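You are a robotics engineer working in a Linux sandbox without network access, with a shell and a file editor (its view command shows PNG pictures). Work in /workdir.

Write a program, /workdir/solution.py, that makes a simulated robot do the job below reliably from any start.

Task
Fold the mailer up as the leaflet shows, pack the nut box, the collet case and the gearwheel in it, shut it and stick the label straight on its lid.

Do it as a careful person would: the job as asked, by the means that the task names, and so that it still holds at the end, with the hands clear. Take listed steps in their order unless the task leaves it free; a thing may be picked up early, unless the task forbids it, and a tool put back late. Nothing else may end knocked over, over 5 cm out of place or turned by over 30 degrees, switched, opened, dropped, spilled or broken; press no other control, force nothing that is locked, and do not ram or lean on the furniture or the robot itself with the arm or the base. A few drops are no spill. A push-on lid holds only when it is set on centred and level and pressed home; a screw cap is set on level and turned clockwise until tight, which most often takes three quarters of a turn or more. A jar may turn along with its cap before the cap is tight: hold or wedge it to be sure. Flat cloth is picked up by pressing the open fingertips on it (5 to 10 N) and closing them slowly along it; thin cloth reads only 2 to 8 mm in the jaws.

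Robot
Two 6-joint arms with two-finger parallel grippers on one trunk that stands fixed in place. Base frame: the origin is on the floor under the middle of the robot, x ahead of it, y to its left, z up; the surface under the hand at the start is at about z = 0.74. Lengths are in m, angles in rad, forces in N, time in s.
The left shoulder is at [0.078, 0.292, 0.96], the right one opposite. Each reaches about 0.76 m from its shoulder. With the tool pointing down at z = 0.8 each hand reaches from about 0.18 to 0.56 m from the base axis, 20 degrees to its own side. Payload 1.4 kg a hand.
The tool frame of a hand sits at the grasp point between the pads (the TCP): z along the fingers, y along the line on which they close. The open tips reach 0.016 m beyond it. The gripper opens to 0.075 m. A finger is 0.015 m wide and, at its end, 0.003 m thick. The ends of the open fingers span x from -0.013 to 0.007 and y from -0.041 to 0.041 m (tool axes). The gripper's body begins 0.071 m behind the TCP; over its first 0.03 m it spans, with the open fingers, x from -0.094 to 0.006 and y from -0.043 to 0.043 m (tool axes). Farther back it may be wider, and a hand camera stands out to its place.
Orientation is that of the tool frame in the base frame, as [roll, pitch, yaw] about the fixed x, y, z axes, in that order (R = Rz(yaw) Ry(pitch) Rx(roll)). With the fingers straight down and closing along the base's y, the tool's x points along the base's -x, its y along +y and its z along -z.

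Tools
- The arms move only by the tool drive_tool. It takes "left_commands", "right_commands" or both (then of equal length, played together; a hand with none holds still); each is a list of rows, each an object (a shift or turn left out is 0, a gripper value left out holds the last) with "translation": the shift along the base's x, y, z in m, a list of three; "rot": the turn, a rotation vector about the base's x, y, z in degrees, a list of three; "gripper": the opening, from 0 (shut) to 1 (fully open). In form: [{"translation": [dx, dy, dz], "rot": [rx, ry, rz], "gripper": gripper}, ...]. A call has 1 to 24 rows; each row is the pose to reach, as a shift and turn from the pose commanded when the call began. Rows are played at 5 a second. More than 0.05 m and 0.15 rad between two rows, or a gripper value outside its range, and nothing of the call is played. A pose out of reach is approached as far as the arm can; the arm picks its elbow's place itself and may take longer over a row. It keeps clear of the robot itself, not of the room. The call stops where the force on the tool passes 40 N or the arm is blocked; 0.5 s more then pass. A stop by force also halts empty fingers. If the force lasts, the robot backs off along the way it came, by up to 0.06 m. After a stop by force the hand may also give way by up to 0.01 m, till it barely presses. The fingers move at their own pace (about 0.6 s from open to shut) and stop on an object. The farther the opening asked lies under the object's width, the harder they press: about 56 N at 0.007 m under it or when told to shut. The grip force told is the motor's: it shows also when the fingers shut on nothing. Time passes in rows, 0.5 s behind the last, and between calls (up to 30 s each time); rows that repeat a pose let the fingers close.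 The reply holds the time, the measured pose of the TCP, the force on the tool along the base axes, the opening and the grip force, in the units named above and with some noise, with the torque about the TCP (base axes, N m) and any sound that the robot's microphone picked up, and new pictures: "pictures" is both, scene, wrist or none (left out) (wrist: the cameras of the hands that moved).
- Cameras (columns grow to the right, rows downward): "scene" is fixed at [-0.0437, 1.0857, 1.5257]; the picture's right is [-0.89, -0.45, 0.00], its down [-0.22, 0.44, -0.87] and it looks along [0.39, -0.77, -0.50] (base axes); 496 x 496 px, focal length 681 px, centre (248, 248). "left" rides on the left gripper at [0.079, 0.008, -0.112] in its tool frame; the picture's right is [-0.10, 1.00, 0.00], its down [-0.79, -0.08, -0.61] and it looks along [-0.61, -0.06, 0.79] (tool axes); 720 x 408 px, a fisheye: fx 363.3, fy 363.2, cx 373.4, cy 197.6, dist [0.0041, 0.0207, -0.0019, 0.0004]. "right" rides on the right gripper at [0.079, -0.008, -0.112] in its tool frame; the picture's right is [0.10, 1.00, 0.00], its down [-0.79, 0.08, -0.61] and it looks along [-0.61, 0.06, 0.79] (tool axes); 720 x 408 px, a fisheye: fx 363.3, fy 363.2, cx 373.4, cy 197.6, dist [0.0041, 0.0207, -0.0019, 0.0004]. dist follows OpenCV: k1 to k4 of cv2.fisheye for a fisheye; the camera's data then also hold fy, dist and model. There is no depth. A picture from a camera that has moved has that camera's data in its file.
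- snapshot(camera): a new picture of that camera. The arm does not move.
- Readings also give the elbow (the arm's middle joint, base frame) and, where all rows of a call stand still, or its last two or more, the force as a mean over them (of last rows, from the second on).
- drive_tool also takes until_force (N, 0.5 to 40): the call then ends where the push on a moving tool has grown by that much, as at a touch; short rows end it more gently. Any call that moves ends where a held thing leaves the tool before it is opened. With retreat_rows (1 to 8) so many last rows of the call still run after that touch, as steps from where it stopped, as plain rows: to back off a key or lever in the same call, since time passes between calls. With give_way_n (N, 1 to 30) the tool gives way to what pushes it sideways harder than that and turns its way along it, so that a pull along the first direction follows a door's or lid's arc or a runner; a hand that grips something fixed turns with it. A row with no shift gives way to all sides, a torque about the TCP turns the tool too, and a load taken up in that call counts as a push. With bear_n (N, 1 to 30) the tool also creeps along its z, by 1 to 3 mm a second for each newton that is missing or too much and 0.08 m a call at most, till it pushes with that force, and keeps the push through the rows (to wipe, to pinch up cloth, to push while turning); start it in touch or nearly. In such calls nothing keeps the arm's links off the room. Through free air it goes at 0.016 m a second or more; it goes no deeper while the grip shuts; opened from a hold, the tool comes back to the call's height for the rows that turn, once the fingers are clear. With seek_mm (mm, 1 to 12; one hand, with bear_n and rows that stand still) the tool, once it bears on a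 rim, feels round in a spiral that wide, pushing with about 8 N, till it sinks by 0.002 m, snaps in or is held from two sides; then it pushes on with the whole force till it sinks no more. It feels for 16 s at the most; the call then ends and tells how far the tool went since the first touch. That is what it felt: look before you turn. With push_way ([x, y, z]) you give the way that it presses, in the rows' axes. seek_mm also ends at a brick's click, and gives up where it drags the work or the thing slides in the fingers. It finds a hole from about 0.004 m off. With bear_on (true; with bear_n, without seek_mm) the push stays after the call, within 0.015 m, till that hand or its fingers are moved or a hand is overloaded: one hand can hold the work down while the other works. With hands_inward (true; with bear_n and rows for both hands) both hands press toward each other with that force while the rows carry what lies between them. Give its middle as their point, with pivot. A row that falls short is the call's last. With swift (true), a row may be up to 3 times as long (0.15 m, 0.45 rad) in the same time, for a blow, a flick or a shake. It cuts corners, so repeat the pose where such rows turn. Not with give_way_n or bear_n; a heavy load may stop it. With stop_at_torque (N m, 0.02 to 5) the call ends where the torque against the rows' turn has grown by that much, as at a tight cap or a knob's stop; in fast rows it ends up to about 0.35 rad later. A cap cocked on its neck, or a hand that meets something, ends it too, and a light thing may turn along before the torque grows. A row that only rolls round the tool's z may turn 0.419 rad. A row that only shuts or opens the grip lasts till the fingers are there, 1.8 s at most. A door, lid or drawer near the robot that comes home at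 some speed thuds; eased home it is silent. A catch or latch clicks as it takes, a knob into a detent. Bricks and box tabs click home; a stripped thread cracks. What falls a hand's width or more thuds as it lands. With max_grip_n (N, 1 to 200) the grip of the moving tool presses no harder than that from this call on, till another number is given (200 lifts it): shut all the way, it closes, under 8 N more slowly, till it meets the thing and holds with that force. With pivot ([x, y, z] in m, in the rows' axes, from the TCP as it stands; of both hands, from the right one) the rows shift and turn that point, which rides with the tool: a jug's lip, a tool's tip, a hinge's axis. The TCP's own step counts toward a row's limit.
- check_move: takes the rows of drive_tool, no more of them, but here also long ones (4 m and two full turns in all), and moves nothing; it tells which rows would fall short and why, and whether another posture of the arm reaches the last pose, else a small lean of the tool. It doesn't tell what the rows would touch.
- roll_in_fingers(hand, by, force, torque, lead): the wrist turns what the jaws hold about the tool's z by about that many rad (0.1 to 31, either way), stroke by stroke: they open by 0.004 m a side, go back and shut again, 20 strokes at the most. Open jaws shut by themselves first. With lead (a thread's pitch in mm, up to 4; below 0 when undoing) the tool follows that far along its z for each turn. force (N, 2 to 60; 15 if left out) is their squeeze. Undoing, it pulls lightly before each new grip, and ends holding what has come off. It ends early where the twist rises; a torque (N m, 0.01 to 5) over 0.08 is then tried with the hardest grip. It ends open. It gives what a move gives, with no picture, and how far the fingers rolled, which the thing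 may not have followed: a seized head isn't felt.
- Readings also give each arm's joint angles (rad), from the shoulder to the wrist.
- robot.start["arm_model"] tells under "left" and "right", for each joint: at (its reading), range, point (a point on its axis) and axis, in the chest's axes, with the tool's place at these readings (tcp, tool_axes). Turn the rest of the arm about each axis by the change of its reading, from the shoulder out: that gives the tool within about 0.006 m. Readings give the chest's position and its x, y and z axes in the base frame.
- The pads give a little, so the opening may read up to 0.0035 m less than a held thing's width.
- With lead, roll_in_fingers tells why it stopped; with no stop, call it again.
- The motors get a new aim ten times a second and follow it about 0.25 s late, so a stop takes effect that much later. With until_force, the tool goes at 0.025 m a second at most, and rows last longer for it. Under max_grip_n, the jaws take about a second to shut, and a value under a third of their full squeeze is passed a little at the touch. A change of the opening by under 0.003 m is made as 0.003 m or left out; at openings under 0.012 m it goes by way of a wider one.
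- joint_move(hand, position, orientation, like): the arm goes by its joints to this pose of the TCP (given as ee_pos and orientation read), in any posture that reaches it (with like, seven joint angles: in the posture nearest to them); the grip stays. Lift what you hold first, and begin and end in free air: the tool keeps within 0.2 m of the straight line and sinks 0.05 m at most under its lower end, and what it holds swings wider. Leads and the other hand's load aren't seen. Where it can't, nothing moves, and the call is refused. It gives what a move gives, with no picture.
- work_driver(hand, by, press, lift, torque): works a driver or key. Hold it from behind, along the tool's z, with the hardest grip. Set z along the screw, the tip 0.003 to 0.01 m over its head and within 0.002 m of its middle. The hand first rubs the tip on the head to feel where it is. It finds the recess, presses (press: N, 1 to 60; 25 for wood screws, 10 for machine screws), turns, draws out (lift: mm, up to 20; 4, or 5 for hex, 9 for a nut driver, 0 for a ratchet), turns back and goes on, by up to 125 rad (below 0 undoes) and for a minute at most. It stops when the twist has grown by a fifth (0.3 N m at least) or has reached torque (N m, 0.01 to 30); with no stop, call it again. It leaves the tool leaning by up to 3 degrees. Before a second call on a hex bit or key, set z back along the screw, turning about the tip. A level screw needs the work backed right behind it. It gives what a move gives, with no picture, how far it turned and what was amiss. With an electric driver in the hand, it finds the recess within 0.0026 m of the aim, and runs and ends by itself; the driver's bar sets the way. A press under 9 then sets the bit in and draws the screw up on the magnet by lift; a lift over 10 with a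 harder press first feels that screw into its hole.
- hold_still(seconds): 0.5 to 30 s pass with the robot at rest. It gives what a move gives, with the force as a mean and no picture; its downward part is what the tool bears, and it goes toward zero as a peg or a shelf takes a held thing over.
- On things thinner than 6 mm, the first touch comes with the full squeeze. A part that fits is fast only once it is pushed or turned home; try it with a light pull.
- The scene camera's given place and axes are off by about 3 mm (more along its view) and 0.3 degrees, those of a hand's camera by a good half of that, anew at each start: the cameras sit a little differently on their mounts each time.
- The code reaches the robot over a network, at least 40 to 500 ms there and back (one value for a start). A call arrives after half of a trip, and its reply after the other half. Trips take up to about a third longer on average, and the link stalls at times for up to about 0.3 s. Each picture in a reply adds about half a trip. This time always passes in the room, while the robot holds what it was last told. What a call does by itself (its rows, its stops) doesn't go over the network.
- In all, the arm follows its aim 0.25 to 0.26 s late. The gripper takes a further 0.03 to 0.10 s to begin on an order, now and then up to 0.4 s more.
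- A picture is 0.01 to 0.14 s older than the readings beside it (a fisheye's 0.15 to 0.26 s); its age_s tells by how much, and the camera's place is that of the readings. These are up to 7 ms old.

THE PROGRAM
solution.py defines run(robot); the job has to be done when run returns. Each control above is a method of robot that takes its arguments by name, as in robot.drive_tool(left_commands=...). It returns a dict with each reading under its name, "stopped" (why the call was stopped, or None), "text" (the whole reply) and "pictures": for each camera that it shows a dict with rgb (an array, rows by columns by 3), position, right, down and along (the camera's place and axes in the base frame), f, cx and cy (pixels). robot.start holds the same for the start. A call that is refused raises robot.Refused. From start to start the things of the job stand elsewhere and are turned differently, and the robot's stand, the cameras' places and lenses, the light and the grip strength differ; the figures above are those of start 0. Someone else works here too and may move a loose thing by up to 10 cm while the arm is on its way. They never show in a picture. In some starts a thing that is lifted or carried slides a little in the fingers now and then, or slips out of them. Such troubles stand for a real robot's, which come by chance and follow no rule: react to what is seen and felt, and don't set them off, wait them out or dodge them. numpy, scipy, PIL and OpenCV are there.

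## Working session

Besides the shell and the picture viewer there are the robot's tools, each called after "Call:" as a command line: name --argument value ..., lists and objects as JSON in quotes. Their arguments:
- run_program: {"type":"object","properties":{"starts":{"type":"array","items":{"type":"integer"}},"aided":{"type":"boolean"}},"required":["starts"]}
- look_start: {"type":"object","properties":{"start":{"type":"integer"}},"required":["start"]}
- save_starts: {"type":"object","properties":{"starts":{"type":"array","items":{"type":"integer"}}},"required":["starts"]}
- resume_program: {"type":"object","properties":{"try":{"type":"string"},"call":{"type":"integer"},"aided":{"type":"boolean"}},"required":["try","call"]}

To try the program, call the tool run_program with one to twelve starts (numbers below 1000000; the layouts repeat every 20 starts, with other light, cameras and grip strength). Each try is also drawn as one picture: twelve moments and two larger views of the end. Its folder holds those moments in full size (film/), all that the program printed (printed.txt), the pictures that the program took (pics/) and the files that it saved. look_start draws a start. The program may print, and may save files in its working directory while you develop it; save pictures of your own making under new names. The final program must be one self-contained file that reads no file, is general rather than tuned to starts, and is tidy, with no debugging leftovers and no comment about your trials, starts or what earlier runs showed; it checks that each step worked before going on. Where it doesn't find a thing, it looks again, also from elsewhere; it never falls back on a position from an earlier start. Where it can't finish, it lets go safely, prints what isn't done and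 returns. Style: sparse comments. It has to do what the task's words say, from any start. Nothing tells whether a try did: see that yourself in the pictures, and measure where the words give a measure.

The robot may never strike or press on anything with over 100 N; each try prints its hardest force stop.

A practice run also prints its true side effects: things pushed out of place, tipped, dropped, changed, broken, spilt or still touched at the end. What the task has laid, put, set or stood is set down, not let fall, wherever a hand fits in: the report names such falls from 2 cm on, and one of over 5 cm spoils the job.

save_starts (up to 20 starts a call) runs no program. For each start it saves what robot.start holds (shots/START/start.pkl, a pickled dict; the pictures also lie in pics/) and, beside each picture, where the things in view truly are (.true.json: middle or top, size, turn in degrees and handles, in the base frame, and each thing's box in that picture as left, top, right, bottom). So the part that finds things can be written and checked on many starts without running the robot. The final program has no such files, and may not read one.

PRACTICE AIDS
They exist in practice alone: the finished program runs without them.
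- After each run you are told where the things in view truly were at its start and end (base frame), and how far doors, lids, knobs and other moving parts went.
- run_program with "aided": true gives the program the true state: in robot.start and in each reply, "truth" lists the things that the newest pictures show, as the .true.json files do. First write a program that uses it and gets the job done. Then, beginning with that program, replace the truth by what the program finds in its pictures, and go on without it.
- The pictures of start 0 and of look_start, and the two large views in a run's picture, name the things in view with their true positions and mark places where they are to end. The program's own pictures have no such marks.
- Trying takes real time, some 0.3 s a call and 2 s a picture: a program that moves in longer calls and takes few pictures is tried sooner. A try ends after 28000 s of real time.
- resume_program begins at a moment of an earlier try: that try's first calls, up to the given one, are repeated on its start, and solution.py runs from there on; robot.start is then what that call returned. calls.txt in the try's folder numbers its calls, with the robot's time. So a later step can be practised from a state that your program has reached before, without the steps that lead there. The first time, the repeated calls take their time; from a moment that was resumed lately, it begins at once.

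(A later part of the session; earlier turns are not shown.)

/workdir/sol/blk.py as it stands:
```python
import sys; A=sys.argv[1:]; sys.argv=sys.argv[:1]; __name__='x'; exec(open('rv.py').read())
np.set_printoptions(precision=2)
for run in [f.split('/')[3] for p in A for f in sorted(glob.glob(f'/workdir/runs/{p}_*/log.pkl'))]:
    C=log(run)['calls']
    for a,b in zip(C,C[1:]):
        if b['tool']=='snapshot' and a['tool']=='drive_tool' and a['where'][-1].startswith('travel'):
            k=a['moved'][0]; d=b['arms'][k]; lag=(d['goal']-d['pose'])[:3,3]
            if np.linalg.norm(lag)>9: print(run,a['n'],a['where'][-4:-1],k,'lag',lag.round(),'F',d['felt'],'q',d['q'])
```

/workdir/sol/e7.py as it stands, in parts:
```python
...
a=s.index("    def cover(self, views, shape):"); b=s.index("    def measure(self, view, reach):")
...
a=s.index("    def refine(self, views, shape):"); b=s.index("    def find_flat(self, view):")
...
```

Call:
resume_program --try "142_start155" --call 730

```text
start 155: the program ran to its end; ended at 2166 s after 8 calls; force stops 0; side effects: spares label is still touched; picture: runs/143_start155/film.png
truly, at the start (base frame, m): mailer middle [0.332, -0.126, 0.741], turned -81.0 degrees; nut box middle [0.331, 0.133, 0.748], turned 179.0 degrees; mailer inside top [0.336, -0.126, 0.743], turned -81.0 degrees; collet case middle [0.261, 0.178, 0.748], turned 99.0 degrees; gearwheel middle [0.347, 0.329, 0.748], turned 159.0 degrees; label middle [0.51, -0.33, 0.806], turned -90.0 degrees; mailer front wall middle [0.249, -0.14, 0.741], turned to 0.0 degrees (shut 90.0, open 0.0); mailer back wall middle [0.415, -0.113, 0.741], turned to -0.0 degrees (shut 90.0, open 0.0); mailer right outer wall middle [0.351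, -0.241, 0.741], turned to -0.0 degrees (shut 90.0, open 0.0); mailer right front ear middle [0.267, -0.241, 0.741], turned to -0.0 degrees (shut 90.0, open 0.0); leaflet middle [0.56, 0.257, 0.873], turned -90.0 degrees; mailer left outer wall middle [0.313, -0.012, 0.741], turned to -0.0 degrees (shut 90.0, open 0.0); mailer left front ear middle [0.234, -0.038, 0.741], turned to -0.0 degrees (shut 90.0, open 0.0); mailer left inner wall middle [0.302, 0.058, 0.741], turned to -0.0 degrees (shut 90.0, open 0.0); mailer right back ear middle [0.43, -0.214, 0.741], turned to 0.0 degrees (shut 90.0, open 0.0); mailer right wall top middle [0.356, -0.276, 0.741], turned to -0.0 degrees (shut 90.0, open 0.0)
truly, at the end (base frame, m): mailer middle [0.41, -0.141, 0.741], turned -86.0 degrees; nut box middle [0.407, -0.117, 0.751], turned 6.0 degrees; mailer inside top [0.414, -0.141, 0.743], turned -86.0 degrees; collet case middle [0.412, -0.167, 0.751], turned -179.0 degrees; gearwheel middle [0.411, -0.122, 0.768], turned -135.0 degrees; label middle [0.416, -0.139, 0.848], turned -84.0 degrees; mailer lid middle [0.411, -0.141, 0.806], turned to 89.1 degrees (shut 90.0, open 0.0); mailer right wall top middle [0.415, -0.222, 0.807], turned to 88.7 degrees (shut 90.0, open 0.0); mailer tuck flap middle [0.361, -0.144, 0.777], turned to 90.6 degrees (shut 90.0, open 0.0); mailer right lid wing middle [0.415, -0.213, 0.783], turned to 90.9 degrees (shut 90.0, open 0.0); mailer front wall middle [0.358, -0.145, 0.774], turned to 89.3 degrees (shut 90.0, open 0.0); mailer right front ear middle [0.386, -0.223, 0.773], turned to 89.4 degrees (shut 90.0, open 0.0); mailer right inner wall middle [0.415, -0.218, 0.775], turned to 90.7 degrees (shut 90.0, open 0.0); mailer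 right outer wall middle [0.415, -0.225, 0.774], turned to 89.6 degrees (shut 90.0, open 0.0); mailer right back ear middle [0.443, -0.22, 0.772], turned to 89.5 degrees (shut 90.0, open 0.0); mailer back wall middle [0.461, -0.138, 0.774], turned to 91.1 degrees (shut 90.0, open 0.0)
truly, parts that move: mailer front wall turns from 90 (shut) to 0 (open) degrees: 0 at the start, -0.2 to 137.6 on the way, 89.3 at the end; mailer back wall turns from 90 (shut) to 0 (open) degrees: -0 at the start, -0.1 to 143.4 on the way, 91.1 at the end; mailer right outer wall turns from 90 (shut) to 0 (open) degrees: -0 at the start, -0.2 to 90.4 on the way, 89.6 at the end; mailer right front ear turns from 90 (shut) to 0 (open) degrees: -0 at the start, -5.4 to 135.5 on the way, 89.4 at the end; mailer left outer wall turns from 90 (shut) to 0 (open) degrees: -0 at the start, -0 to 90.4 on the way, 89.6 at the end; mailer left front ear turns from 90 (shut) to 0 (open) degrees: -0 at the start, -5.5 to 140.7 on the way, 89.4 at the end; mailer left inner wall turns from 90 (shut) to 0 (open) degrees: -0 at the start, -0 to 154.5 on the way, 89.9 at the end; mailer right back ear turns from 90 (shut) to 0 (open) degrees: 0 at the start, -15 to 144.1 on the way, 89.5 at the end
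start [0.3918, -0.1205, 0.9183] [0.878, 1.072, 0.0, 0.45, 1.279, 1.391, -0.386] [-14.0, 16.4, -9.6] [-0.2, -0.16, 0.01] None []
[0.3728, -0.1759, 0.8744] [0.1879, -0.3179, 1.2] [0.2208, 0.1059, 1.0869]
wait [0.3918, -0.1207, 0.9187] [0.878, 1.07, 0.0, 0.449, 1.279, 1.391, -0.386] [-13.8, 16.7, -10.2] [-0.19, -0.14, 0.02] None []
back [0.3896, -0.1188, 0.9543] [0.88, 0.963, 0.0, 0.522, 1.251, 1.391, -0.389] [1.3, -0.7, 1.3] [0.01, -0.03, -0.01] None []
back [0.3865, -0.1145, 0.956] [0.878, 0.899, 0.0, 0.635, 1.199, 1.391, -0.389] [1.8, -1.8, 1.4] [0.0, 0.01, -0.02] None []
back [0.3827, -0.1098, 0.9522] [0.878, 0.848, 0.0, 0.742, 1.147, 1.391, -0.389] [1.1, -1.3, 1.0] [0.02, 0.01, 0.02] None []
back [0.3788, -0.1047, 0.9493] [0.878, 0.803, 0.0, 0.836, 1.101, 1.391, -0.389] [1.4, -0.9, 0.2] [0.02, 0.01, 0.05] None []
```

```bash
cd /workdir/sol; cp old/final_b.py /workdir/solution.py; python3 - <<'EOF'
import cv2,numpy as np,glob
F=sorted(glob.glob('/workdir/runs/143_start155/pics/*_scene.png'))[-2:]; print(F)
cv2.imwrite('/workdir/v/a.png',np.hstack([cv2.imread(f) for f in F]))
EOF
python3 blk.py 137 '12[125]' | cut -c1-200
```

```text
['/workdir/runs/143_start155/pics/800_scene.png', '/workdir/runs/143_start155/pics/807_scene.png']
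121_start35 743 ['lay_label:1936', 'find_label:1899', 'look_at:1028'] l lag [ 1. -2. 13.] F None q [1.02 1.03 0.44 1.34 1.89 0.99]
121_start35 745 ['lay_label:1936', 'find_label:1899', 'look_at:1028'] l lag [ 1. -3. 14.] F None q [1.02 1.03 0.45 1.34 1.89 0.99]
121_start35 747 ['lay_label:1936', 'find_label:1899', 'look_at:1028'] l lag [ 1. -3. 14.] F None q [1.02 1.03 0.45 1.34 1.89 0.99]
125_start68 569 ['is_seen_inside:1834', 'first_find:1051', 'views_of:1045'] l lag [-7.  6.  0.] F None q [ 1.01  1.11  0.48  1.37  1.51 -0.58]
```

View /workdir/v/a.png

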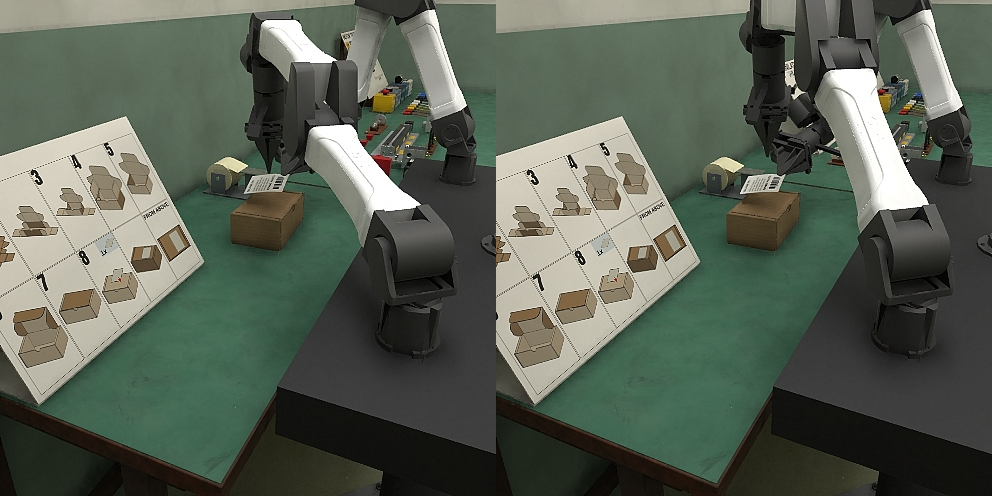

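```bash
cd /workdir/sol; ls; wc -l p?.py; cat p3.py
```

```text
blk.py
cal.pkl
chk.py
curves.pkl
dry.py
dv.py
dv0.py
e1.py
e2.py
e3.py
e4.py
e5.py
e6.py
e7.py
e8.py
ear1.py
ear2.py
ear3.py
ed.py
elb.py
ev.py
fv.py
leaf.py
leaf2.py
lint.py
miss.py
mk
nat1.py
old
opt.py
p1.py
p2.py
p3.py
p4.keep
p4.py
peek.py
pv.py
rec.py
rp.py
rv.py
s1.py
sc.py
sup1.py
sup2.py
t0.py
t1.py
t10.py
t11.py
t12.py
t13.py
t14.py
t15.py
t2.py
t20.py
t21.py
t22.py
t23.py
t3.py
t30.py
t31.py
t32.py
t33.py
t34.py
t35.py
t36.py
t37.py
t38.py
t39.py
t4.py
t40.py
t41.py
t42.py
t43.py
t44.py
t45.py
t46.py
t47.py
t48.py
t49.py
t5.py
t50.py
t51.py
t52.py
t53.py
t54.py
t55.py
t56.py
t57.py
t6.py
t60.py
t61.py
t62.py
t63.py
t64.py
t65.py
t66.py
t67.py
t7.py
t70.py
t71.py
t72.py
t73.pkl
t73.py
t74.py
t75.py
t76.py
t77.py
t8.py
t9.py
tv.py
wing1.py
wrap.py
x1.py
x2.py
x3.py
xa.py
xi.py
xp.py
xq
xx.py
   444 p1.py
   484 p2.py
   317 p3.py
   868 p4.py
     9 pv.py
  2122 total


# ---------------------------------------------------------------- hands at the bench

ZERO = np.zeros(3)
RAIL = np.array([4, 0, -65.0])
CAMERA = np.array([79, 0, -112.0])
SHUT_FINGERS = np.array([(x, y, z) for z in range(16, -45, -2)
                         for x in np.linspace(np.interp(z, [-44, -20, 0, 16], [-75, -42, -22, -9]), 4, 7)
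                         for y in np.interp(z, [-44, -20, 0, 16], [17, 10, 6, 3]) * np.array([1, -1])])
LABEL_HEIGHT = 66
# The bench as it lies round the dispenser: front edge, foot of the leaflet, and the blocks to keep clear of.
BENCH_EDGE, LEAFLET = -320, np.array([-25, 365, 0])
DISPENSER = [(pose(), (-43, -30, 60), (45, 30, 68)), (pose(), (-12, -40, 0), (60, 40, 66)),
             (pose(), (60, -42, 0), (148, 42, 82))]
FIXTURES = DISPENSER + [(pose(), (180, -900, 0), (400, 900, 900)), (pose(), (-400, -900, 0), (180, -270, 110)),
                        (pose(LEAFLET, ry(27)), (0, 0, 0), (150, 420, 298))]
# Where the fingertips stand for a look at the mailer: x, y, z, inward yaw and pitch.
STANDS = [(-50, 130, 170, 0, 10), (-20, 170, 170, 65, 20), (-50, 200, 170, 0, 10), (-30, 60, 250, 0, 0),
          (-90, 150, 130, 35, 15)]
# Inward yaw and pitch for a look at a point; from the side, neither the front wall nor a droop foreshortens things.
VIEW_TURNS = [(0, 5), (45, 5), (0, 25), (90, 5), (0, -12), (45, 25), (45, -12), (-35, 10), (0, 40)]
SIDE_TURNS = [(90, 5), (90, 15), (75, 20), (90, 25), (75, 32), (45, 25), (0, 15), (0, 25)]


class Edge:
    """Poses that put a finger on the free edge of a panel, which leaves its hinge toward an azimuth."""

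    def __init__(self, hands, arm, hinge, azimuth, length, pitch):
        self.hands, self.arm, self.hinge, self.axes = hands, arm, np.r_[hinge, 0], rz(azimuth)
        self.length, self.turn = length, pitched(90 if azimuth < 0 else -90, pitch)
        self.offset = np.zeros(3)

    def way(self, angle):
        return self.axes @ [cos(angle), 0, sin(angle)]

    def at(self, angle, lean, opening, depth=0, out=0, up=0, inset=0):
        """Open jaws touch with the pad of the outer finger, shut ones with their back."""
        R = self.axes @ ry(lean) @ self.turn
        y = np.sign(self.way(0) @ R[:, 1]) * (opening / 2 if opening else -3 - 0.19 * depth)
        point = self.hinge + (self.length - inset) * self.way(angle) + out * self.way(0) + up * UP + self.offset
        return self.hands.place(self.arm, point, R, [4 - depth / 3, y, 16 - depth])

    def settle(self, way):
        """Take the place where the finger has come to rest as the true one along this way."""
        self.offset -= way * np.clip(way @ self.hands.lag(self.arm), -7, 7)

    def force(self, angle, push, lift=0):
        """A push toward the hinge, aimed at the holding hand so that the blank does not turn."""
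        force = lift * self.way(angle + 90) - push * self.way(angle)
        ahead, aside, _ = (self.hands.held - self.hinge - self.length * self.way(angle)) @ self.axes
        return force + self.axes[:, 1] * 0.45 * (self.way(0) @ force) * np.clip(aside / ahead, -0.5, 0.5)


class Hands:
    """Looking, moving and the basic handling of card. Points and forces are in the mailer's frame."""

    def __init__(self, robot):
        self.body = Body(robot)
        self.left, self.right = self.arms = self.body.arms
        self.eye = Tracker(self.arms)
        self.frame, self.folds = on_table(400, 0), self.eye.folds
        self.bench, self.loose, self.latched = None, {}, []
        self.holder = self.held = self.hold_pose = None
        self.failures = 0

    def place(self, arm, point, R, contact=TIP):
        arm.contact = np.array(contact, float)
        return self.frame @ pose(point - R @ arm.contact, R)

    def tip_at(self, arm, x, y, z, yaw, pitch, roll=0):
        """The lowest corner of the fingertips is at height z."""
        R = pitched(yaw, pitch, roll)
        return self.place(arm, [x, y, z + 9 * abs(R[2, 0]) + 2 * abs(R[2, 1])], R)

    def shifted(self, T, *shift):
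        return pose(self.frame[:3, :3] @ shift) @ T

    def lag(self, arm):
        return arm.lag() @ self.frame[:3, :3]

    def plan(self, arm, path=None, force=None, opening=None):
        path = [arm.goal] if path is None else path if isinstance(path, list) else [path]
        return path, force if force is None else np.array(force, float) @ self.frame[:3, :3].T, opening

    def go(self, arm, path=None, force=None, opening=None, **options):
        self.body.move({arm: self.plan(arm, path, force, opening)}, **options)

    def fixtures(self, margin, parts=FIXTURES):
        return [block(self.bench @ T, low, high, margin) for T, low, high in parts]

    def blocks(self, margin=15, without=()):
        found = [block(pose(), (-200, -470, 0), (TRUNK[0], 470, TRUNK[1]), margin / 2)]
        found += [block(pose(arm.points[0] * [1, 1, 0]), (-60, -60, 0), (60, 60, 1020), margin) for arm in self.arms]
        if 'table' not in without:
            found.append(block(pose(), (0, -900, 0), (1000, 900, TABLE), margin + 5))
        if self.bench is not None:
            found += self.fixtures(margin + 5)
        found += [block(T, SHAPES[name].min(0) * [1, 1, 0], SHAPES[name].max(0) * [1, 1, 0] + 17 * UP, margin)
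                  for name, T in self.loose.items() if name not in without]
        if 'mailer' not in without:
            found += [block(T, [*PANELS[name][3].min(0), 0], [*PANELS[name][3].max(0), CARD], margin)
                      for name, T in unfold(self.frame, self.folds).items()]
        return found

    def tightness(self, arm, poses, opening, blocks):
        """Positive where the arm lacks reach or room at one of these poses."""
        Q, miss = map(np.array, zip(*map(arm.posture, poses)))
        return max(self.body.intrusion(arm, Q, opening, blocks).max(), 3 * miss.max() - 3)

    def first_free(self, arm, poses, opening, blocks):
        return next((G for G in poses if self.tightness(arm, [G], opening, blocks) <= 0), None)

    def travel(self, arm, G, opening=0, hold=1, **options):
        """Go through free air; with no opening given, the grip stays."""
        self.body.get_in_step(arm)
        path, excess = self.body.route(arm, G, max(opening or 0, arm.opening), self.blocks())
        if excess > 16:
            raise Trouble(f'the {arm.name} hand has no free way')
        self.go(arm, path, [ZERO], opening, hold=hold, **options)

    def stand_by(self, arm):
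        spots = (pose([x, self.frame[1, 3] + arm.side * y, 990], pitched(-arm.side * 15, 0))
                 for y in (270, 220, 330, 170) for x in (300, 260, 340))
        G = self.first_free(arm, spots, 0, self.blocks(25))
        if G is not None and gap(G, arm.goal)[0] > 30:
            self.travel(arm, G, hold=0)

    def snap(self, arm):
        return View(arm, self.body.call('snapshot', camera=arm.name)['pictures'][arm.name])

    def see(self, view, flat=False, moved=()):
        """Take in one picture of the mailer."""
        before = [arm.pose() for arm in self.arms]
        for hinge in self.latched:
            self.eye.expect(hinge, 90, 0.7)
        free = [hinge for hinge in HINGES if hinge not in self.latched]
        seen = self.eye.observe_flat(view) if flat else self.eye.observe(view, free, moved)
        for arm, T in zip(self.arms, before):
            arm.goal = arm.pose() @ inv(T) @ arm.goal
        self.frame, self.folds = self.eye.frame, self.eye.folds
        return seen

    def expect(self, **folds):
        """Each hinge is given its likely angle after the next action, and the doubt about that."""
        for name, (angle, doubt) in folds.items():
            self.eye.expect(name.replace('_', ' '), angle, doubt)

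    def look(self, arm, *hinges, first=0):
        """Look at the mailer, and again from elsewhere while it or one of these hinges stays in doubt."""
        self.eye.unsettle(*((2, 1, 1.5) if self.holder else (5, 2.5, 1.5)))
        self.folds, seen = self.eye.folds, False
        for x, y, z, yaw, pitch in [STANDS[first]] + STANDS[:first] + STANDS[first + 1:]:
            tries = (self.tip_at(arm, x + dx, arm.side * y, z + dz, -arm.side * yaw, pitch)
                     for dx, dz in ((0, 0), (-30, 20), (30, 20), (0, 50)))
            G = self.first_free(arm, tries, 0, self.blocks())
            if G is None:
                continue
            self.travel(arm, G, hold=2)
            seen |= self.see(self.snap(arm), moved=hinges)
            if seen and all(self.eye.doubt_of(hinge) < 3.5 for hinge in hinges):
                return
        if not seen:
            raise Trouble('the mailer cannot be made out')

    def views_of(self, arm, point, distance, turns=VIEW_TURNS):
        """Pictures with this point of the room well clear of the fingers, from one free pose after another."""
        offset = CAMERA + distance * np.array([-sin(19), 0, cos(19)])
        for yaw, pitch in turns:
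            R = pitched(-arm.side * yaw, pitch)
            G = pose(point - R @ offset, R)
            if self.tightness(arm, [G], 0, self.blocks()) <= 0:
                self.travel(arm, G, hold=2)
                yield self.snap(arm)

    def first_find(self, views, name, height, where):
        """The thing's pose from the first of up to three views that shows it, or None."""
        finds = (find_thing(view, name, height, where) for view in islice(views, 3))
        return next((T for T in finds if T is not None), None)

    def take_hold(self, arm, point):
        self.holder, self.held, self.hold_pose = arm, np.r_[point, 0], arm.goal

    def holds_at(self, arm, G):
        return self.holder is arm and gap(self.hold_pose, G)[0] < 9

    def release(self):
        arm, self.holder = self.holder, None
        if arm:
            arm.torque = ZERO
            self.go(arm, force=ZERO, hold=2)
            if arm.opening > 1.2:
                self.go(arm, opening=32, hold=3)
            self.go(arm, back(arm.goal, 45, 35))

    def back_off(self):
        """Let go of whatever is held and draw both hands into free air."""
        holder, self.holder = self.holder, None
        for arm in sorted(self.arms, key=lambda arm: arm is holder):
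            arm.torque = ZERO
            opening = arm.opening + (12 if arm.opening > 16 else 32) if arm.opening > 1.2 else None
            engaged = arm is holder or 1.2 < arm.opening < 14
            for way in ((45, 30), (0, 60), (30, 0), (0, 40)):
                near = self.body.intrusion(arm, arm.ik(arm.goal, arm.q)[0], arm.opening, self.blocks(10))[0] > 0
                if near or engaged:
                    with suppress(Trouble):
                        self.go(arm, None, [ZERO], opening, hold=3)
                        self.go(arm, back(arm.goal, *way), step=12)
                        engaged = False

    def press(self, arm, x, y, yaw, pitch, force=22, roll=0):
        """Hold the mailer down with the shut fingertips."""
        G = lambda z: self.tip_at(arm, x, y, z, yaw, pitch, roll)
        if self.holds_at(arm, G(3)):
            return
        self.release()
        self.travel(arm, back(G(32), 20), hold=0, max_grip_n=30)
        self.go(arm, G(10), hold=1)
        J = arm.jacobian(arm.q)[1][:3]
        give = np.linalg.norm(J @ (J[2] / STIFFNESS))
        force = min(force, 4000 / np.abs(J[2, 3:]).max(), 138 / give) * 0.93 ** min(self.failures, 4)
        self.go(arm, G(3), -4 * UP, step=1.5)
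        self.go(arm, G(3), -force * UP, hold=5)
        self.take_hold(arm, (x, y))

    def pinch(self, arm, force):
        self.go(arm, opening=0, hold=5, max_grip_n=force)
        if arm.opening < 1.2:
            raise Trouble(f'the {arm.name} hand has missed the card')

    def touch(self, arm, panel, x, y, R, folds, gap=0):
        """The shut fingers against a panel's outer face with their tip over (x, y); also the way they push."""
        T = unfold(pose(), {**self.folds, **folds})[panel]
        tip = apply(T, [x, y, 0])
        P = apply(inv(T), tip + (SHUT_FINGERS - TIP) @ R.T)
        cell = np.clip(P[:, :2] + 300.5, 0, 599).astype(int)
        deepest = P[PANEL_MAP[cell[:, 0], cell[:, 1]] == list(PANELS).index(panel), 2].max()
        return self.place(arm, tip - T[:3, 2] * (deepest + gap), R), T[:3, 2]

    def follow(self, arm, path, angles, push, most, extra=lambda a: 0, size=3, gain=0.15, within=6, tries=3,
               braced=False):
        """Push along an arc, a piece at a time and harder where the hand trails. path gives pose and direction."""
        for i in range(0, len(angles), size):
            piece = angles[i:i + size]
            for _ in range(tries):
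                poses, ways = zip(*map(path, piece))
                forces = [push * way + extra(a) for a, way in zip(piece, ways)]
                plans = {arm: self.plan(arm, list(poses), forces)}
                if braced:
                    counter = [(-min(force[0], 0), 0, arm.other.force[2]) for force in forces]
                    plans[arm.other] = self.plan(arm.other, [arm.other.goal] * len(piece), counter)
                self.body.move(plans, hold=1)
                lag, piece = self.lag(arm) @ ways[-1], piece[-1:]
                push = np.clip(push + gain * max(lag, -8), 0.5, most)
                if lag < within:
                    break
            if lag > 25:
                raise Trouble('a panel does not give way')

    def overfold(self, arm, path, angles):
        """Bend a wall far enough for its crease to stay."""
        self.follow(arm, path, angles, 4, 12, size=len(angles), gain=0.7, within=1, tries=5)
        self.body.wait(8)

    def pry(self, arm, hinge, azimuth, length, top, push, lift=1, pitch=1):
        """Lift a flat panel a little, by the friction of one pad on its edge."""
        edge, down = Edge(self, arm, hinge, azimuth, length, pitch), -4 * UP
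        G = lambda angle, out=0, up=0: edge.at(angle, 10, 36, 0, out, up)
        self.travel(arm, G(0, 9, 35), 36, hold=0, max_grip_n=40)
        self.go(arm, G(0, 6, 6), hold=1)
        self.go(arm, G(0, 6), down, hold=1, step=1)
        edge.settle(UP)
        for out, force in ((2, edge.force(0, 6) + 0.8 * down), (0, edge.force(0, push) + 0.6 * down)):
            self.go(arm, G(0, out), force, hold=4)
            edge.settle(edge.way(0))
        angles = [0, 1, 3, 6, *range(10, top - 2, 5), top]
        forces = [edge.force(a, push * (1 - a / 200), lift + a / 35) for a in angles]
        self.go(arm, [G(a) for a in angles], forces, hold=1)
        self.body.wait(2)
        self.go(arm, G(top), ZERO, hold=1)
        self.go(arm, [G(top * (1 - k / 8), 2 + 3 * k) for k in range(5)] + [G(top / 2, 20, 35)])

    def swing(self, arm, hinge, length, start, top, lean, push, deep, seconds):
        """Take a side panel by its free edge with the shut fingers and push it round."""
        edge, flat = Edge(self, arm, hinge, arm.side * 90, length, 21), start < 6
        depth = min(length * sin(start) + 1.5, deep)
        down, out, inward = -3 * UP * (depth < deep), 5 if flat else 10, 5 if flat else 3.5

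        def G(angle, out=0, up=0):
            over = angle > 103 - lean(angle)
            return edge.at(angle, lean(angle), 0, 0 if over else depth, out, up, depth if over else 0)

        self.travel(arm, G(start, out + 6, 35), hold=0, max_grip_n=20)
        self.go(arm, G(start, out, 5), hold=1)
        if depth < deep:
            self.go(arm, G(start, out), down, hold=1, step=1)
            edge.settle(UP)
        self.go(arm, [G(start, out - 1), G(start, 2)], edge.force(0, inward) + 0.6 * down, hold=2, step=1.5)
        if flat:
            edge.settle(edge.way(0))
        angles = [start, start + 2, start + 5, *np.arange(start + 10, top - 2, 5), top]
        self.follow(arm, lambda a: (G(a), edge.way(a + 90)), angles, push, 5.5, size=4, tries=2,
                    extra=lambda a: edge.force(a, np.interp(a, [min(start, 44), 45, 65], [inward, 2, 0])))
        self.body.wait(seconds)
        rest = 0.62 * top - 14
        self.go(arm, [G(a) for a in np.linspace(top, rest, 6)] + [G(rest, 10, 3), G(rest, 20, 50)], [ZERO])

    def fold_in(self, arm, path, start, top, push, most, come, leave, braced=False):
        """Push a flap of the lid round by its face, far enough to stay at a right angle."""
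        G = path(start, 13)[0]
        self.travel(arm, self.shifted(G, *come), hold=0, max_grip_n=20)
        self.go(arm, G, hold=1)
        self.follow(arm, path, [start, *np.arange(start + 5, top - 5, 10), top], push, most, braced=braced)
        self.body.wait(5)
        angles = np.linspace(top, top / 2, 6)
        self.go(arm, [path(a)[0] for a in angles[1:]] + [path(angles[-1] - 5, 8)[0]], [ZERO], step=20)
        self.go(arm, self.shifted(arm.goal, *leave))
```

```bash
cd /workdir/sol; sed -n 1,440p p4.py
```

```text
# ---------------------------------------------------------------- the job

SIZES = {'gearwheel': (39, 39), 'nut box': (56, 36), 'collet case': (60, 38)}
BERTHS = {'nut box': (26, 0), 'collet case': (-25, 0), 'gearwheel': (22, 17)}
LID_TOP = 68
LABEL_GRIP = np.array([-29, -19, 0])
SLIDE_POINTS = [(x, 128, 0) for x in (-85, -68, 68, 85)] + [(x, 218, 0) for x in (-30, 30)]


def room_map():
    """Distance from the flat blank and from the patches where the left hand comes down beside it."""
    taken = PANEL_MAP >= 0
    taken[300 - 50:300 + 5, 300:300 + 245] = taken[300 - 105:300 + 105, 300:300 + 150] = True
    return cv2.distanceTransform(np.uint8(~taken), cv2.DIST_L2, 5)


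ROOM = room_map()


def jaws(name, yaw):
    """The width of an item between the fingers, and the opening with which they come down."""
    width = SIZES[name][yaw % 180 == 0]
    return width, min(width + 24, 75)


def side_folds(name, outer, rolled):
    """A side's three hinges when its outer wall is raised and the inner one is rolled over by these angles."""
    top = np.interp(rolled, [0, 50, 120, 150, 180], [0, 4, 25, 50, 90])
    return {name + ' outer': outer, name + ' top': top, name + ' inner': rolled - top}


class Job(Hands):
    def __init__(self, robot):
        super().__init__(robot)
        self.packed, self.label = [], 'on the dispenser'
        self.width = self.nudges = self.attempt = 0
        self.taken_at, self.last_put, self.shut = None, None, False

    def steps(self):
        """Each step as (what it is, test that it is done, action, most actions)."""
        at_least = lambda hinge, angle: lambda: self.folds[hinge] >= angle and self.eye.doubt_of(hinge) < 10
        yield 'finding the things', self.knows_bench, self.survey, 3
        yield 'clearing the bench for the blank', lambda: not self.in_the_way(), self.clear_bench, 7
        yield 'raising the front wall', at_least('front', 70), self.raise_front, 10
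        yield 'raising the back wall', at_least('back', 70), self.raise_back, 10
        for arm in (self.right, self.left):
            for wall in ('back', 'front'):
                ear = f'{arm.name} {wall} ear'
                yield f'folding the {ear} in', at_least(ear, 68), partial(self.fold_ear, arm, wall), 5
            yield (f'folding the {arm.name} side', lambda: arm.name + ' outer' in self.latched,
                   partial(self.fold_side, arm), 18)
        for name in BERTHS:
            yield f'packing the {name}', lambda: name in self.packed, partial(self.pack, name), 8
        yield 'folding the flap', at_least('flap', 57), self.fold_flap, 4
        for arm in self.arms:
            yield f'folding the {arm.name} wing', at_least(arm.name + ' wing', 80), partial(self.fold_wing, arm), 4
        yield 'shutting the lid', lambda: self.shut, self.shut_lid, 4
        yield 'sticking the label on', lambda: self.label == 'stuck', self.stick_label, 5
        yield 'pressing the lid home', lambda: self.shut, self.shut_lid, 3

    def achieve(self, done, action, most):
        self.failures = 0
        for attempt in range(most):
            self.attempt = attempt
            if done():
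                return True
            try:
                action()
            except Trouble:
                self.failures += 1
                if not self.start_afresh():
                    return False
        return done()

    def start_afresh(self):
        """Draw back and see how the mailer stands, with more and more doubt about what was believed."""
        self.put_back()
        self.back_off()
        for doubt in (1, 2, 4):
            self.eye.unsettle(10 * doubt, 5 * doubt, 4 * doubt)
            seen = False
            for arm in [self.left] if self.label == 'in the hand' else [self.right, self.left]:
                try:
                    self.stand_by(arm.other)
                    if self.bench is not None:
                        self.look(arm, first=1)
                    seen = True
                except Trouble:
                    self.back_off()
            if seen:
                return True
        return False

    # Finding things and making room

    def knows_bench(self):
        return self.bench is not None and len(self.loose) + len(self.packed) == len(ITEMS)

    def note_things(self, view):
        if view.arm is self.right:
            found = find_thing(view, 'label', TABLE + LABEL_HEIGHT, lambda p: -400 < p[1] - self.frame[1, 3] < -80)
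            if found is not None:
                self.bench = on_table(*found[:2, 3])
        for name in ITEMS:
            found = None if name in self.packed else find_thing(view, name, TABLE, partial(self.may_lie, name))
            if found is not None:
                self.loose[name] = found

    def may_lie(self, name, point):
        """On the free bench; the pale collets in their case are not the gearwheel."""
        case = self.loose.get('collet case') if name == 'gearwheel' else None
        return (150 < point[0] < 640 and -100 < point[1] - self.frame[1, 3] < 750
                and (self.bench is None or clearance(point[None], self.fixtures(-8))[0] > 0)
                and (case is None or math.dist(case[:2, 3], point[:2]) > 30))

    def survey(self):
        """Find the blank, the items and the label, and learn from the pictures how the arms truly stand."""
        for arm in (self.right, self.left):
            view = self.snap(arm)
            if arm.opening > 70:
                self.eye.check_mount(view)
            if self.see(view, flat=True):
                self.note_things(view)
        for arm in (self.right, self.left):
            self.stand_by(arm.other)
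            for x, y, z, yaw, pitch in ((-60, 150, 220, -10, 10), (-30, 120, 150, 70, 15), (-70, 40, 110, 20, 15)):
                centre = np.clip(self.frame[:2, 3], (340, -200), (440, 100))
                G = pose([*centre + (x, arm.side * y), TABLE + z], pitched(-arm.side * yaw, pitch))
                if self.tightness(arm, [G], 0, self.blocks()) <= 0:
                    self.travel(arm, G, hold=2)
                    view = self.snap(arm)
                    if self.see(view, flat=True):
                        self.note_things(view)
        self.stand_by(self.left)
        for y in (-200, -320, -100):
            if self.bench is None:
                self.travel(self.right, pose([320, self.frame[1, 3] + y, 1000], pitched(0, 25)), hold=2)
                self.note_things(self.snap(self.right))
        self.stand_by(self.right)
        for name in ITEMS:
            if name not in self.loose:
                self.find_item(name)

    def find_item(self, name):
        """Look where it was last seen, then all over the left half of the bench."""
        last = self.loose.pop(name, None)
        spots = [] if last is None else [(last[:3, 3], 220)]
        spots += [([x, self.frame[1, 3] + y, TABLE], 330) for x in (300, 420) for y in (280, 460, 130)]
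        spots += [(self.frame[:3, 3], 260)]
        for point, distance in spots:
            for view in islice(self.views_of(self.left, point, distance), 1):
                self.note_things(view)
            if name in self.loose:
                return self.loose[name]
        return None

    def spot(self, stage):
        """Where the mailer has to stand, between the robot's body, the wall, the dispenser and the leaflet."""
        x, y = self.bench[:2, 3]
        ahead, aside = {'front': ((346, 370, 388, 438), (222, 222, 222, 212)),
                        'back': ((304, 304, 315, 360), (227, 227, 235, 235)),
                        'right': ((358, 372, 380, 380), (305, 265, 245, 235)),
                        'left': ((356, 370, 375, 380), (138, 156, 215, 235)),
                        'lid': ((376, 383, 383, 383), (165, 210, 220, 235))}[stage]
        depths = 460, 510, 560, 610
        return on_table(np.interp(x, depths, ahead), y + np.interp(x, depths, aside))

    def room_for(self, name, T):
        """How far an item at this pose stays from everywhere the blank is going to be."""
        stops = [self.frame] + [self.spot(stage) for stage in ('front', 'back', 'right', 'left')]
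        frames = [between(a, b, u) for a, b in zip(stops, stops[1:]) for u in np.linspace(0, 1, 6)]
        P = np.vstack([apply(inv(frame) @ T, SHAPES[name]) for frame in frames])
        return ROOM[tuple(np.clip(P[:, :2] + 300, 0, 599).astype(int).T)].min()

    def in_the_way(self):
        return sorted((name for name, T in self.loose.items() if self.room_for(name, T) < 12),
                      key=lambda name: -self.loose[name][1, 3])

    def clear_bench(self):
        name = self.in_the_way()[0]
        self.stand_by(self.right)
        if self.find_item(name) is not None:
            self.park(name)

    def grasp_pose(self, T, yaw, pitch):
        R = pitched(heading(T) + yaw, pitch)
        tip = T[:3, 3] + rz(heading(T) + yaw) @ [7 * sin(pitch), 0, 2 + 7 * sin(abs(pitch))]
        return pose(tip - R @ TIP, R)

    def can_grasp(self, name, T, yaw, pitch):
        G = self.grasp_pose(T, yaw, pitch)
        return self.tightness(self.left, [G, back(G, 0, 45)], jaws(name, yaw)[1], self.blocks(6, ('table', name))) <= 0

    def grasps(self, name, T, pitches, yaws=(0, 180)):
        """The turns and pitches with which the left hand can take an item at this pose."""
        yaws = sorted(range(0, 360, 20) if name == 'gearwheel' else yaws, key=lambda a: -cos(heading(T) + a + 55))
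        return ((yaw, pitch) for pitch in pitches for yaw in yaws if self.can_grasp(name, T, yaw, pitch))

    def pick(self, name, yaw, pitch):
        arm, T = self.left, self.loose[name]
        self.travel(arm, back(self.grasp_pose(T, yaw, pitch), 0, 45), jaws(name, yaw)[1], hold=2, max_grip_n=20)
        again = find_thing(self.snap(arm), name, TABLE, partial(self.may_lie, name), shade=0.32)
        if again is None:
            raise Trouble(f'the {name} is no longer there')
        again = min(again, again @ pose(ZERO, rz(180)), key=lambda found: gap(found, T)[1])
        if max(gap(again, T)) > 15:
            raise Trouble(f'the {name} has been moved')
        G = self.grasp_pose(again, yaw, pitch)
        self.go(arm, [back(G, 0, 25), G], hold=2, step=8)
        self.go(arm, opening=0, hold=6)
        self.width = jaws(name, yaw)[0]
        self.check_grip(name)
        self.taken_at = G
        self.go(arm, back(G, 0, 35), step=12)
        self.check_grip(name)

    def check_grip(self, name):
        if not (14 if name == 'gearwheel' else self.width - 7) < self.left.opening < self.width + 4:
            raise Trouble(f'the {name} is not in the fingers')

    def set_down(self, G):
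        arm = self.left
        self.travel(arm, back(G, 0, 35), None, step=20)
        self.go(arm, G, hold=2, step=8)
        self.go(arm, opening=max(arm.opening, self.width) + 16, hold=3)
        self.taken_at = None
        self.go(arm, back(G, 0, 50))

    def put_back(self):
        """An item that is still in the fingers goes back to where it came from."""
        arm, G, self.taken_at = self.left, self.taken_at, None
        if G is not None and arm.opening > 12:
            with suppress(Trouble):
                self.go(arm, back(arm.goal, 0, max(0, TABLE + 110 - arm.goal[2, 3])), [ZERO], step=12)
                self.set_down(G)

    def park(self, name):
        """Put an item on the nearest free spot, turned so that it can be packed from there."""
        T = self.loose[name]
        x, y = self.bench[:2, 3]
        spots = [on_table(a, b, turn) for a in np.arange(max(x + BENCH_EDGE + 50, 250), x - 75, 25)
                 for b in np.arange(y + 440, y + 730, 20) for turn in (-70, -40)]
        others = [other[:3, 3] for key, other in self.loose.items() if key != name]
        spots = [S for S in spots if cdist([S[:3, 3]], others or [ZERO]).min() > 75
                 and (self.latched or self.room_for(name, S) > 25)]
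        spots.sort(key=lambda S: gap(S, T)[0])
        pitches = 15, 0, 30, -15
        yaw, pitch = next(chain(self.grasps(name, T, pitches), self.grasps(name, T, pitches, (90, 270)), [(None, 0)]))
        turn = 0 if yaw is None or name == 'gearwheel' else yaw % 180
        fitting = (S for S in spots if self.can_grasp(name, S, 0, 35) and self.can_grasp(name, S, turn, pitch))
        target = next(fitting, None)
        if target is None or yaw is None:
            raise Trouble(f'there is no room to move the {name}')
        self.pick(name, yaw, pitch)
        self.set_down(self.grasp_pose(target, turn, pitch))
        self.loose[name] = target
        self.find_item(name)

    # Moving the mailer

    def bring_to(self, stage):
        spot = self.spot(stage)
        low, high = (-8, -10, -5), (8, 12, 5)
        if stage == 'front' and self.failures % 3 < 2:
            low, high = ((-4, -45, -12), (60, 45, 12)) if spot[0, 3] < 410 else ((-4, -30, -5), (15, 15, 12))
        for slack, wide in zip((1.3, 1, 1, 1.3, 2), (9, 13, 16, 11, 14)):
            off = offset(spot, self.frame) / slack
            if (low < off).all() and (off < high).all():
                return
            self.release()
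            if self.folds['front'] < 55:
                arm = self.slide(spot @ pose([6, 0, 0]), wide)
            else:
                arm = self.left if self.folds['right inner'] > 15 and not self.latched else self.right
                self.stand_by(arm.other)
                self.hold_front(arm, spot)
                self.release()
            self.look(arm)
        raise Trouble('the mailer cannot be brought to its place')

    def way_round(self, spot):
        """A stop on the way to this spot that keeps the flat blank off the dispenser and the leaflet."""
        outline, fixtures = np.vstack(OUTLINES), self.fixtures(10) + self.fixtures(32, DISPENSER)

        def via(shift):
            return pose([*shift, 0]) @ between(self.frame, spot, 0.4)

        def cost(shift):
            frames = [between(via(shift), end, u) for end in (self.frame, spot) for u in np.linspace(0, 0.9, 7)]
            rubs = [min(clearance(apply(frame, outline), fixtures).min(), 0) for frame in frames]
            return np.square(rubs).sum() + np.square(shift).sum() / 30

        return via(min(((x, y) for x in (0, -15, -30) for y in range(-36, 37, 12)), key=cost))

    def slide(self, spot, wide):
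        """Take the flat blank lightly between the fingertips of both hands and slide it."""
        def G(arm, frame, point, out=0, up=0):
            pitch = np.interp(apply(frame, point)[0], [280, 520], [0, 26])
            edge = Edge(self, arm, (point[0], 0), arm.side * 90, abs(point[1]), pitch)
            return frame @ inv(self.frame) @ edge.at(0, 10, 56, 0, out, up + level[arm])

        def both(stations, squeeze, down, **options):
            line = stations[-1][0][:3, :3] @ (points[self.right] - points[self.left])
            self.body.move({arm: ([G(arm, frame, points[arm], *rest) for frame, *rest in stations],
                                  arm.side * squeeze * line / np.linalg.norm(line) - down * UP, None)
                            for arm in self.arms}, **options)

        for arm in self.arms:
            self.stand_by(arm)
        blocks, here, choices, level = self.blocks(8, ('table', 'mailer')), self.frame, [], dict.fromkeys(self.arms, 0)
        via = self.way_round(spot)
        for share in (1, 0.5, 0):
            end = between(via, spot, share)
            rated = [[(max(self.tightness(arm, [G(arm, frame, point, 8) for frame in (here, via, end)], 56, blocks),
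                           self.bench[0, 3] + BENCH_EDGE + 20 - apply(here, point)[0],
                           (point[0] < -50) * (self.folds['front'] + self.folds[arm.name + ' front ear'] - 8)), point)
                      for point in np.array(SLIDE_POINTS) * [1, arm.side, 1]] for arm in self.arms]
            choices += [(max(a, b, 0) + abs(p[0] - q[0]) / 30 + (p[1] - q[1]) / 100 - 6 * share, end, p, q)
                        for a, p in rated[0] for b, q in rated[1] if abs(p[0] - q[0]) < 0.35 * (p[1] - q[1])]
        _, spot, *points = min(choices, key=lambda choice: choice[0])
        points = dict(zip(self.arms, points))
        for arm in self.arms:
            self.travel(arm, G(arm, here, points[arm], wide, 35), 56, hold=0, max_grip_n=40)
        both([(here, wide, 6)], 0, 0, hold=1)
        both([(here, wide)], 0, 4, hold=1, step=1)
        level = {arm: -np.clip(arm.lag()[2], -7, 7) for arm in self.arms}
        both([(here, 4), (here, 0)], 4.5, 3, hold=2, step=2)
        if self.lag(self.left)[1] - self.lag(self.right)[1] > 20:  # a fingertip has gone over the edge
            spot = here
        else:
            both([(via, 0), (spot, 0)], 4.5, 2.5, hold=3, step=5, turn=1.5)
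        self.eye.expect_at(spot, 15, 6)
        both([(spot, 0)], 0, 0, hold=2)
        both([(spot, 8, 4), (spot, 12, 40)], 0, 0, step=10)
        self.frame = spot
        self.stand_by(self.left)
        return self.right

    def hold_front(self, arm, spot):
        """Pinch the front wall from the side, carry the mailer to this spot and hold it down there."""
        def G(z):
            wall = pose([-51.5, 0, 0], ry(min(self.folds['front'], 90) - 90))
            return self.frame @ wall @ inv(self.frame) @ self.tip_at(arm, 0, arm.side * 45, z, -arm.side * 90, 48)

        if self.holds_at(arm, G(50)):
            return
        self.release()
        self.travel(arm, back(G(85), 20), 40, hold=0, max_grip_n=22)
        self.go(arm, [back(G(70), 10), G(50)], hold=2, step=15)
        self.pinch(arm, 22)
        grip = inv(self.frame) @ G(52)
        try:
            self.go(arm, spot @ grip, hold=3, step=10, turn=3)
        finally:
            self.eye.expect_at(arm.goal @ inv(grip), 8, 4)
            self.frame = self.eye.frame
        if np.linalg.norm(self.lag(arm)[:2]) > 3:
            self.go(arm, force=np.clip(0.2 * self.lag(arm), -2, 2) * [1, 1, 0], hold=3)
        self.go(arm, G(50), -(8 if len(self.latched) == 6 else 1) * UP, hold=3)
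        self.take_hold(arm, (-51.5, arm.side * 45))

    # Front and back wall

    def raise_front(self):
        self.bring_to('front')
        arm, start, ear = self.right, self.folds['front'], self.folds['right front ear']
        if start < 5:
            self.press(self.left, 15, 10, -82, 42, roll=-16)
            if ear < 5 or self.attempt % 3 == 2:
                self.pry(arm, (-78, -80), -90, 48, 28, 7)  # lets the fingertip under the ear's edge
            self.expect(front=(10, 7), right_front_ear=(12, 9))
            self.pry(arm, (-51.5, -108), 180, 62, 36, 6.5, 1.7, -4)
        else:
            self.press(self.left, 20, 68, -86, 40, roll=-8)
            if start > 45 and ear > 4:
                self.expect(front=(42, 10), right_front_ear=(1, 4))
                self.flatten_ear(arm, start)
            else:
                self.expect(front=(78, 28), left_front_ear=(-8, 8), right_front_ear=(-2, 12))
                self.push_front(arm, start)
        self.look(arm, 'front', first=1)

    def flatten_ear(self, arm, wall):
        """A creased ear props the front wall on the side panel, so it is pushed back."""
        def G(ear):
            T = unfold(pose(), {'front': wall, 'right front ear': ear})['right front ear']
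            return self.place(arm, apply(T, [-70, -126, CARD]) + [3, 0, 0], pitched(90, 10), [4, 0, 16])

        self.travel(arm, back(G(45), 0, 55), hold=0, max_grip_n=20)
        self.go(arm, G(45), hold=1, step=15)
        self.go(arm, [G(20), G(-12)], (-5, 0, -1), hold=2, step=5)
        self.body.wait(4)
        self.go(arm, [G(30), back(G(30), 0, 55)], [ZERO])

    def push_front(self, arm, start):
        edge, depth = Edge(self, arm, (-51.5, -48), 180, 65, 26), min(65 * sin(start), 22)
        G = lambda angle, out=0, up=0: edge.at(angle, 8, 60, depth, out, up)
        down = -2.5 * UP * (start < 12)
        self.travel(arm, G(start, 14, depth + 20), 60, hold=0, max_grip_n=40)
        self.go(arm, G(start, 12), down, hold=1, step=6)
        self.go(arm, G(start), edge.force(0, 3.5 + 2 * cos(start)) + down / 2, hold=2)
        angles = np.linspace(start, 78, int((78 - start) / 5) + 2)[1:]
        self.go(arm, [G(a) for a in angles], [edge.force(a / 2, 3.5 * cos(a) + 2.5, 1) for a in angles], hold=1)
        face = lambda angle, up=0: edge.at(angle, 8, 60, up=up, inset=13)
        self.overfold(arm, lambda a: (face(a), edge.way(min(a, 138) + 90)), [90, 110, 120, 132, 140, 147])
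        self.go(arm, [face(a) for a in (110, 85, 68)], [ZERO], hold=2)
        self.go(arm, face(68, 70))

    def raise_back(self):
        self.bring_to('back')
        if self.folds['back'] >= 28:
            self.push_back()
        elif self.folds['right wing'] >= 7:
            self.lift_back()
        else:
            self.stand_by(self.right)
            self.press(self.left, 150, 18, -70, 32)
            self.expect(right_wing=(14, 10))
            self.pry(self.right, (178, -72.5), -90, 55.5, 40, 8)
        self.look(self.right, 'back', 'lid', 'right wing')

    def lift_back(self):
        """Use the right wing as a handle to lift the lid and the back wall."""
        arm, start = self.right, min(self.folds['right wing'], 45)
        self.press(self.left, 150, 18, -70, 32)
        self.expect(right_wing=(10, 18))
        edge, depth = Edge(self, arm, (178, -72.5), -90, 55.5, 14), min(55.5 * sin(start) + 1.5, 25)
        self.travel(arm, edge.at(start, 12, 54, depth, 12, 35), 54, hold=0, max_grip_n=7)
        self.go(arm, edge.at(start, 12, 54, depth, 10, 5), hold=1)
        self.go(arm, edge.at(start, 12, 54, depth, 10), -3 * UP, hold=1, step=1.5)
        self.go(arm, edge.at(start, 12, 54, depth), edge.force(0, 5) - 2 * UP, hold=2)
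        angles = np.linspace(start, 55, 9)[1:]
        poses = [edge.at(a, np.interp(a, [20, 55], [12, 35]), 54, np.interp(a, [30, 55], [depth, 20])) for a in angles]
        self.go(arm, poses, [edge.force(a / 2, np.interp(a, [10, 40], [5, 2]), 0.7) for a in angles], hold=1)
        openings = [54, 41, 28, 17, 6]
        self.go(arm, [edge.at(55, 35, opening, 20, up=1) for opening in openings], [ZERO], openings)
        self.pinch(arm, 7)
        self.press(self.left, -3, 45, -90, 35, 18)
```

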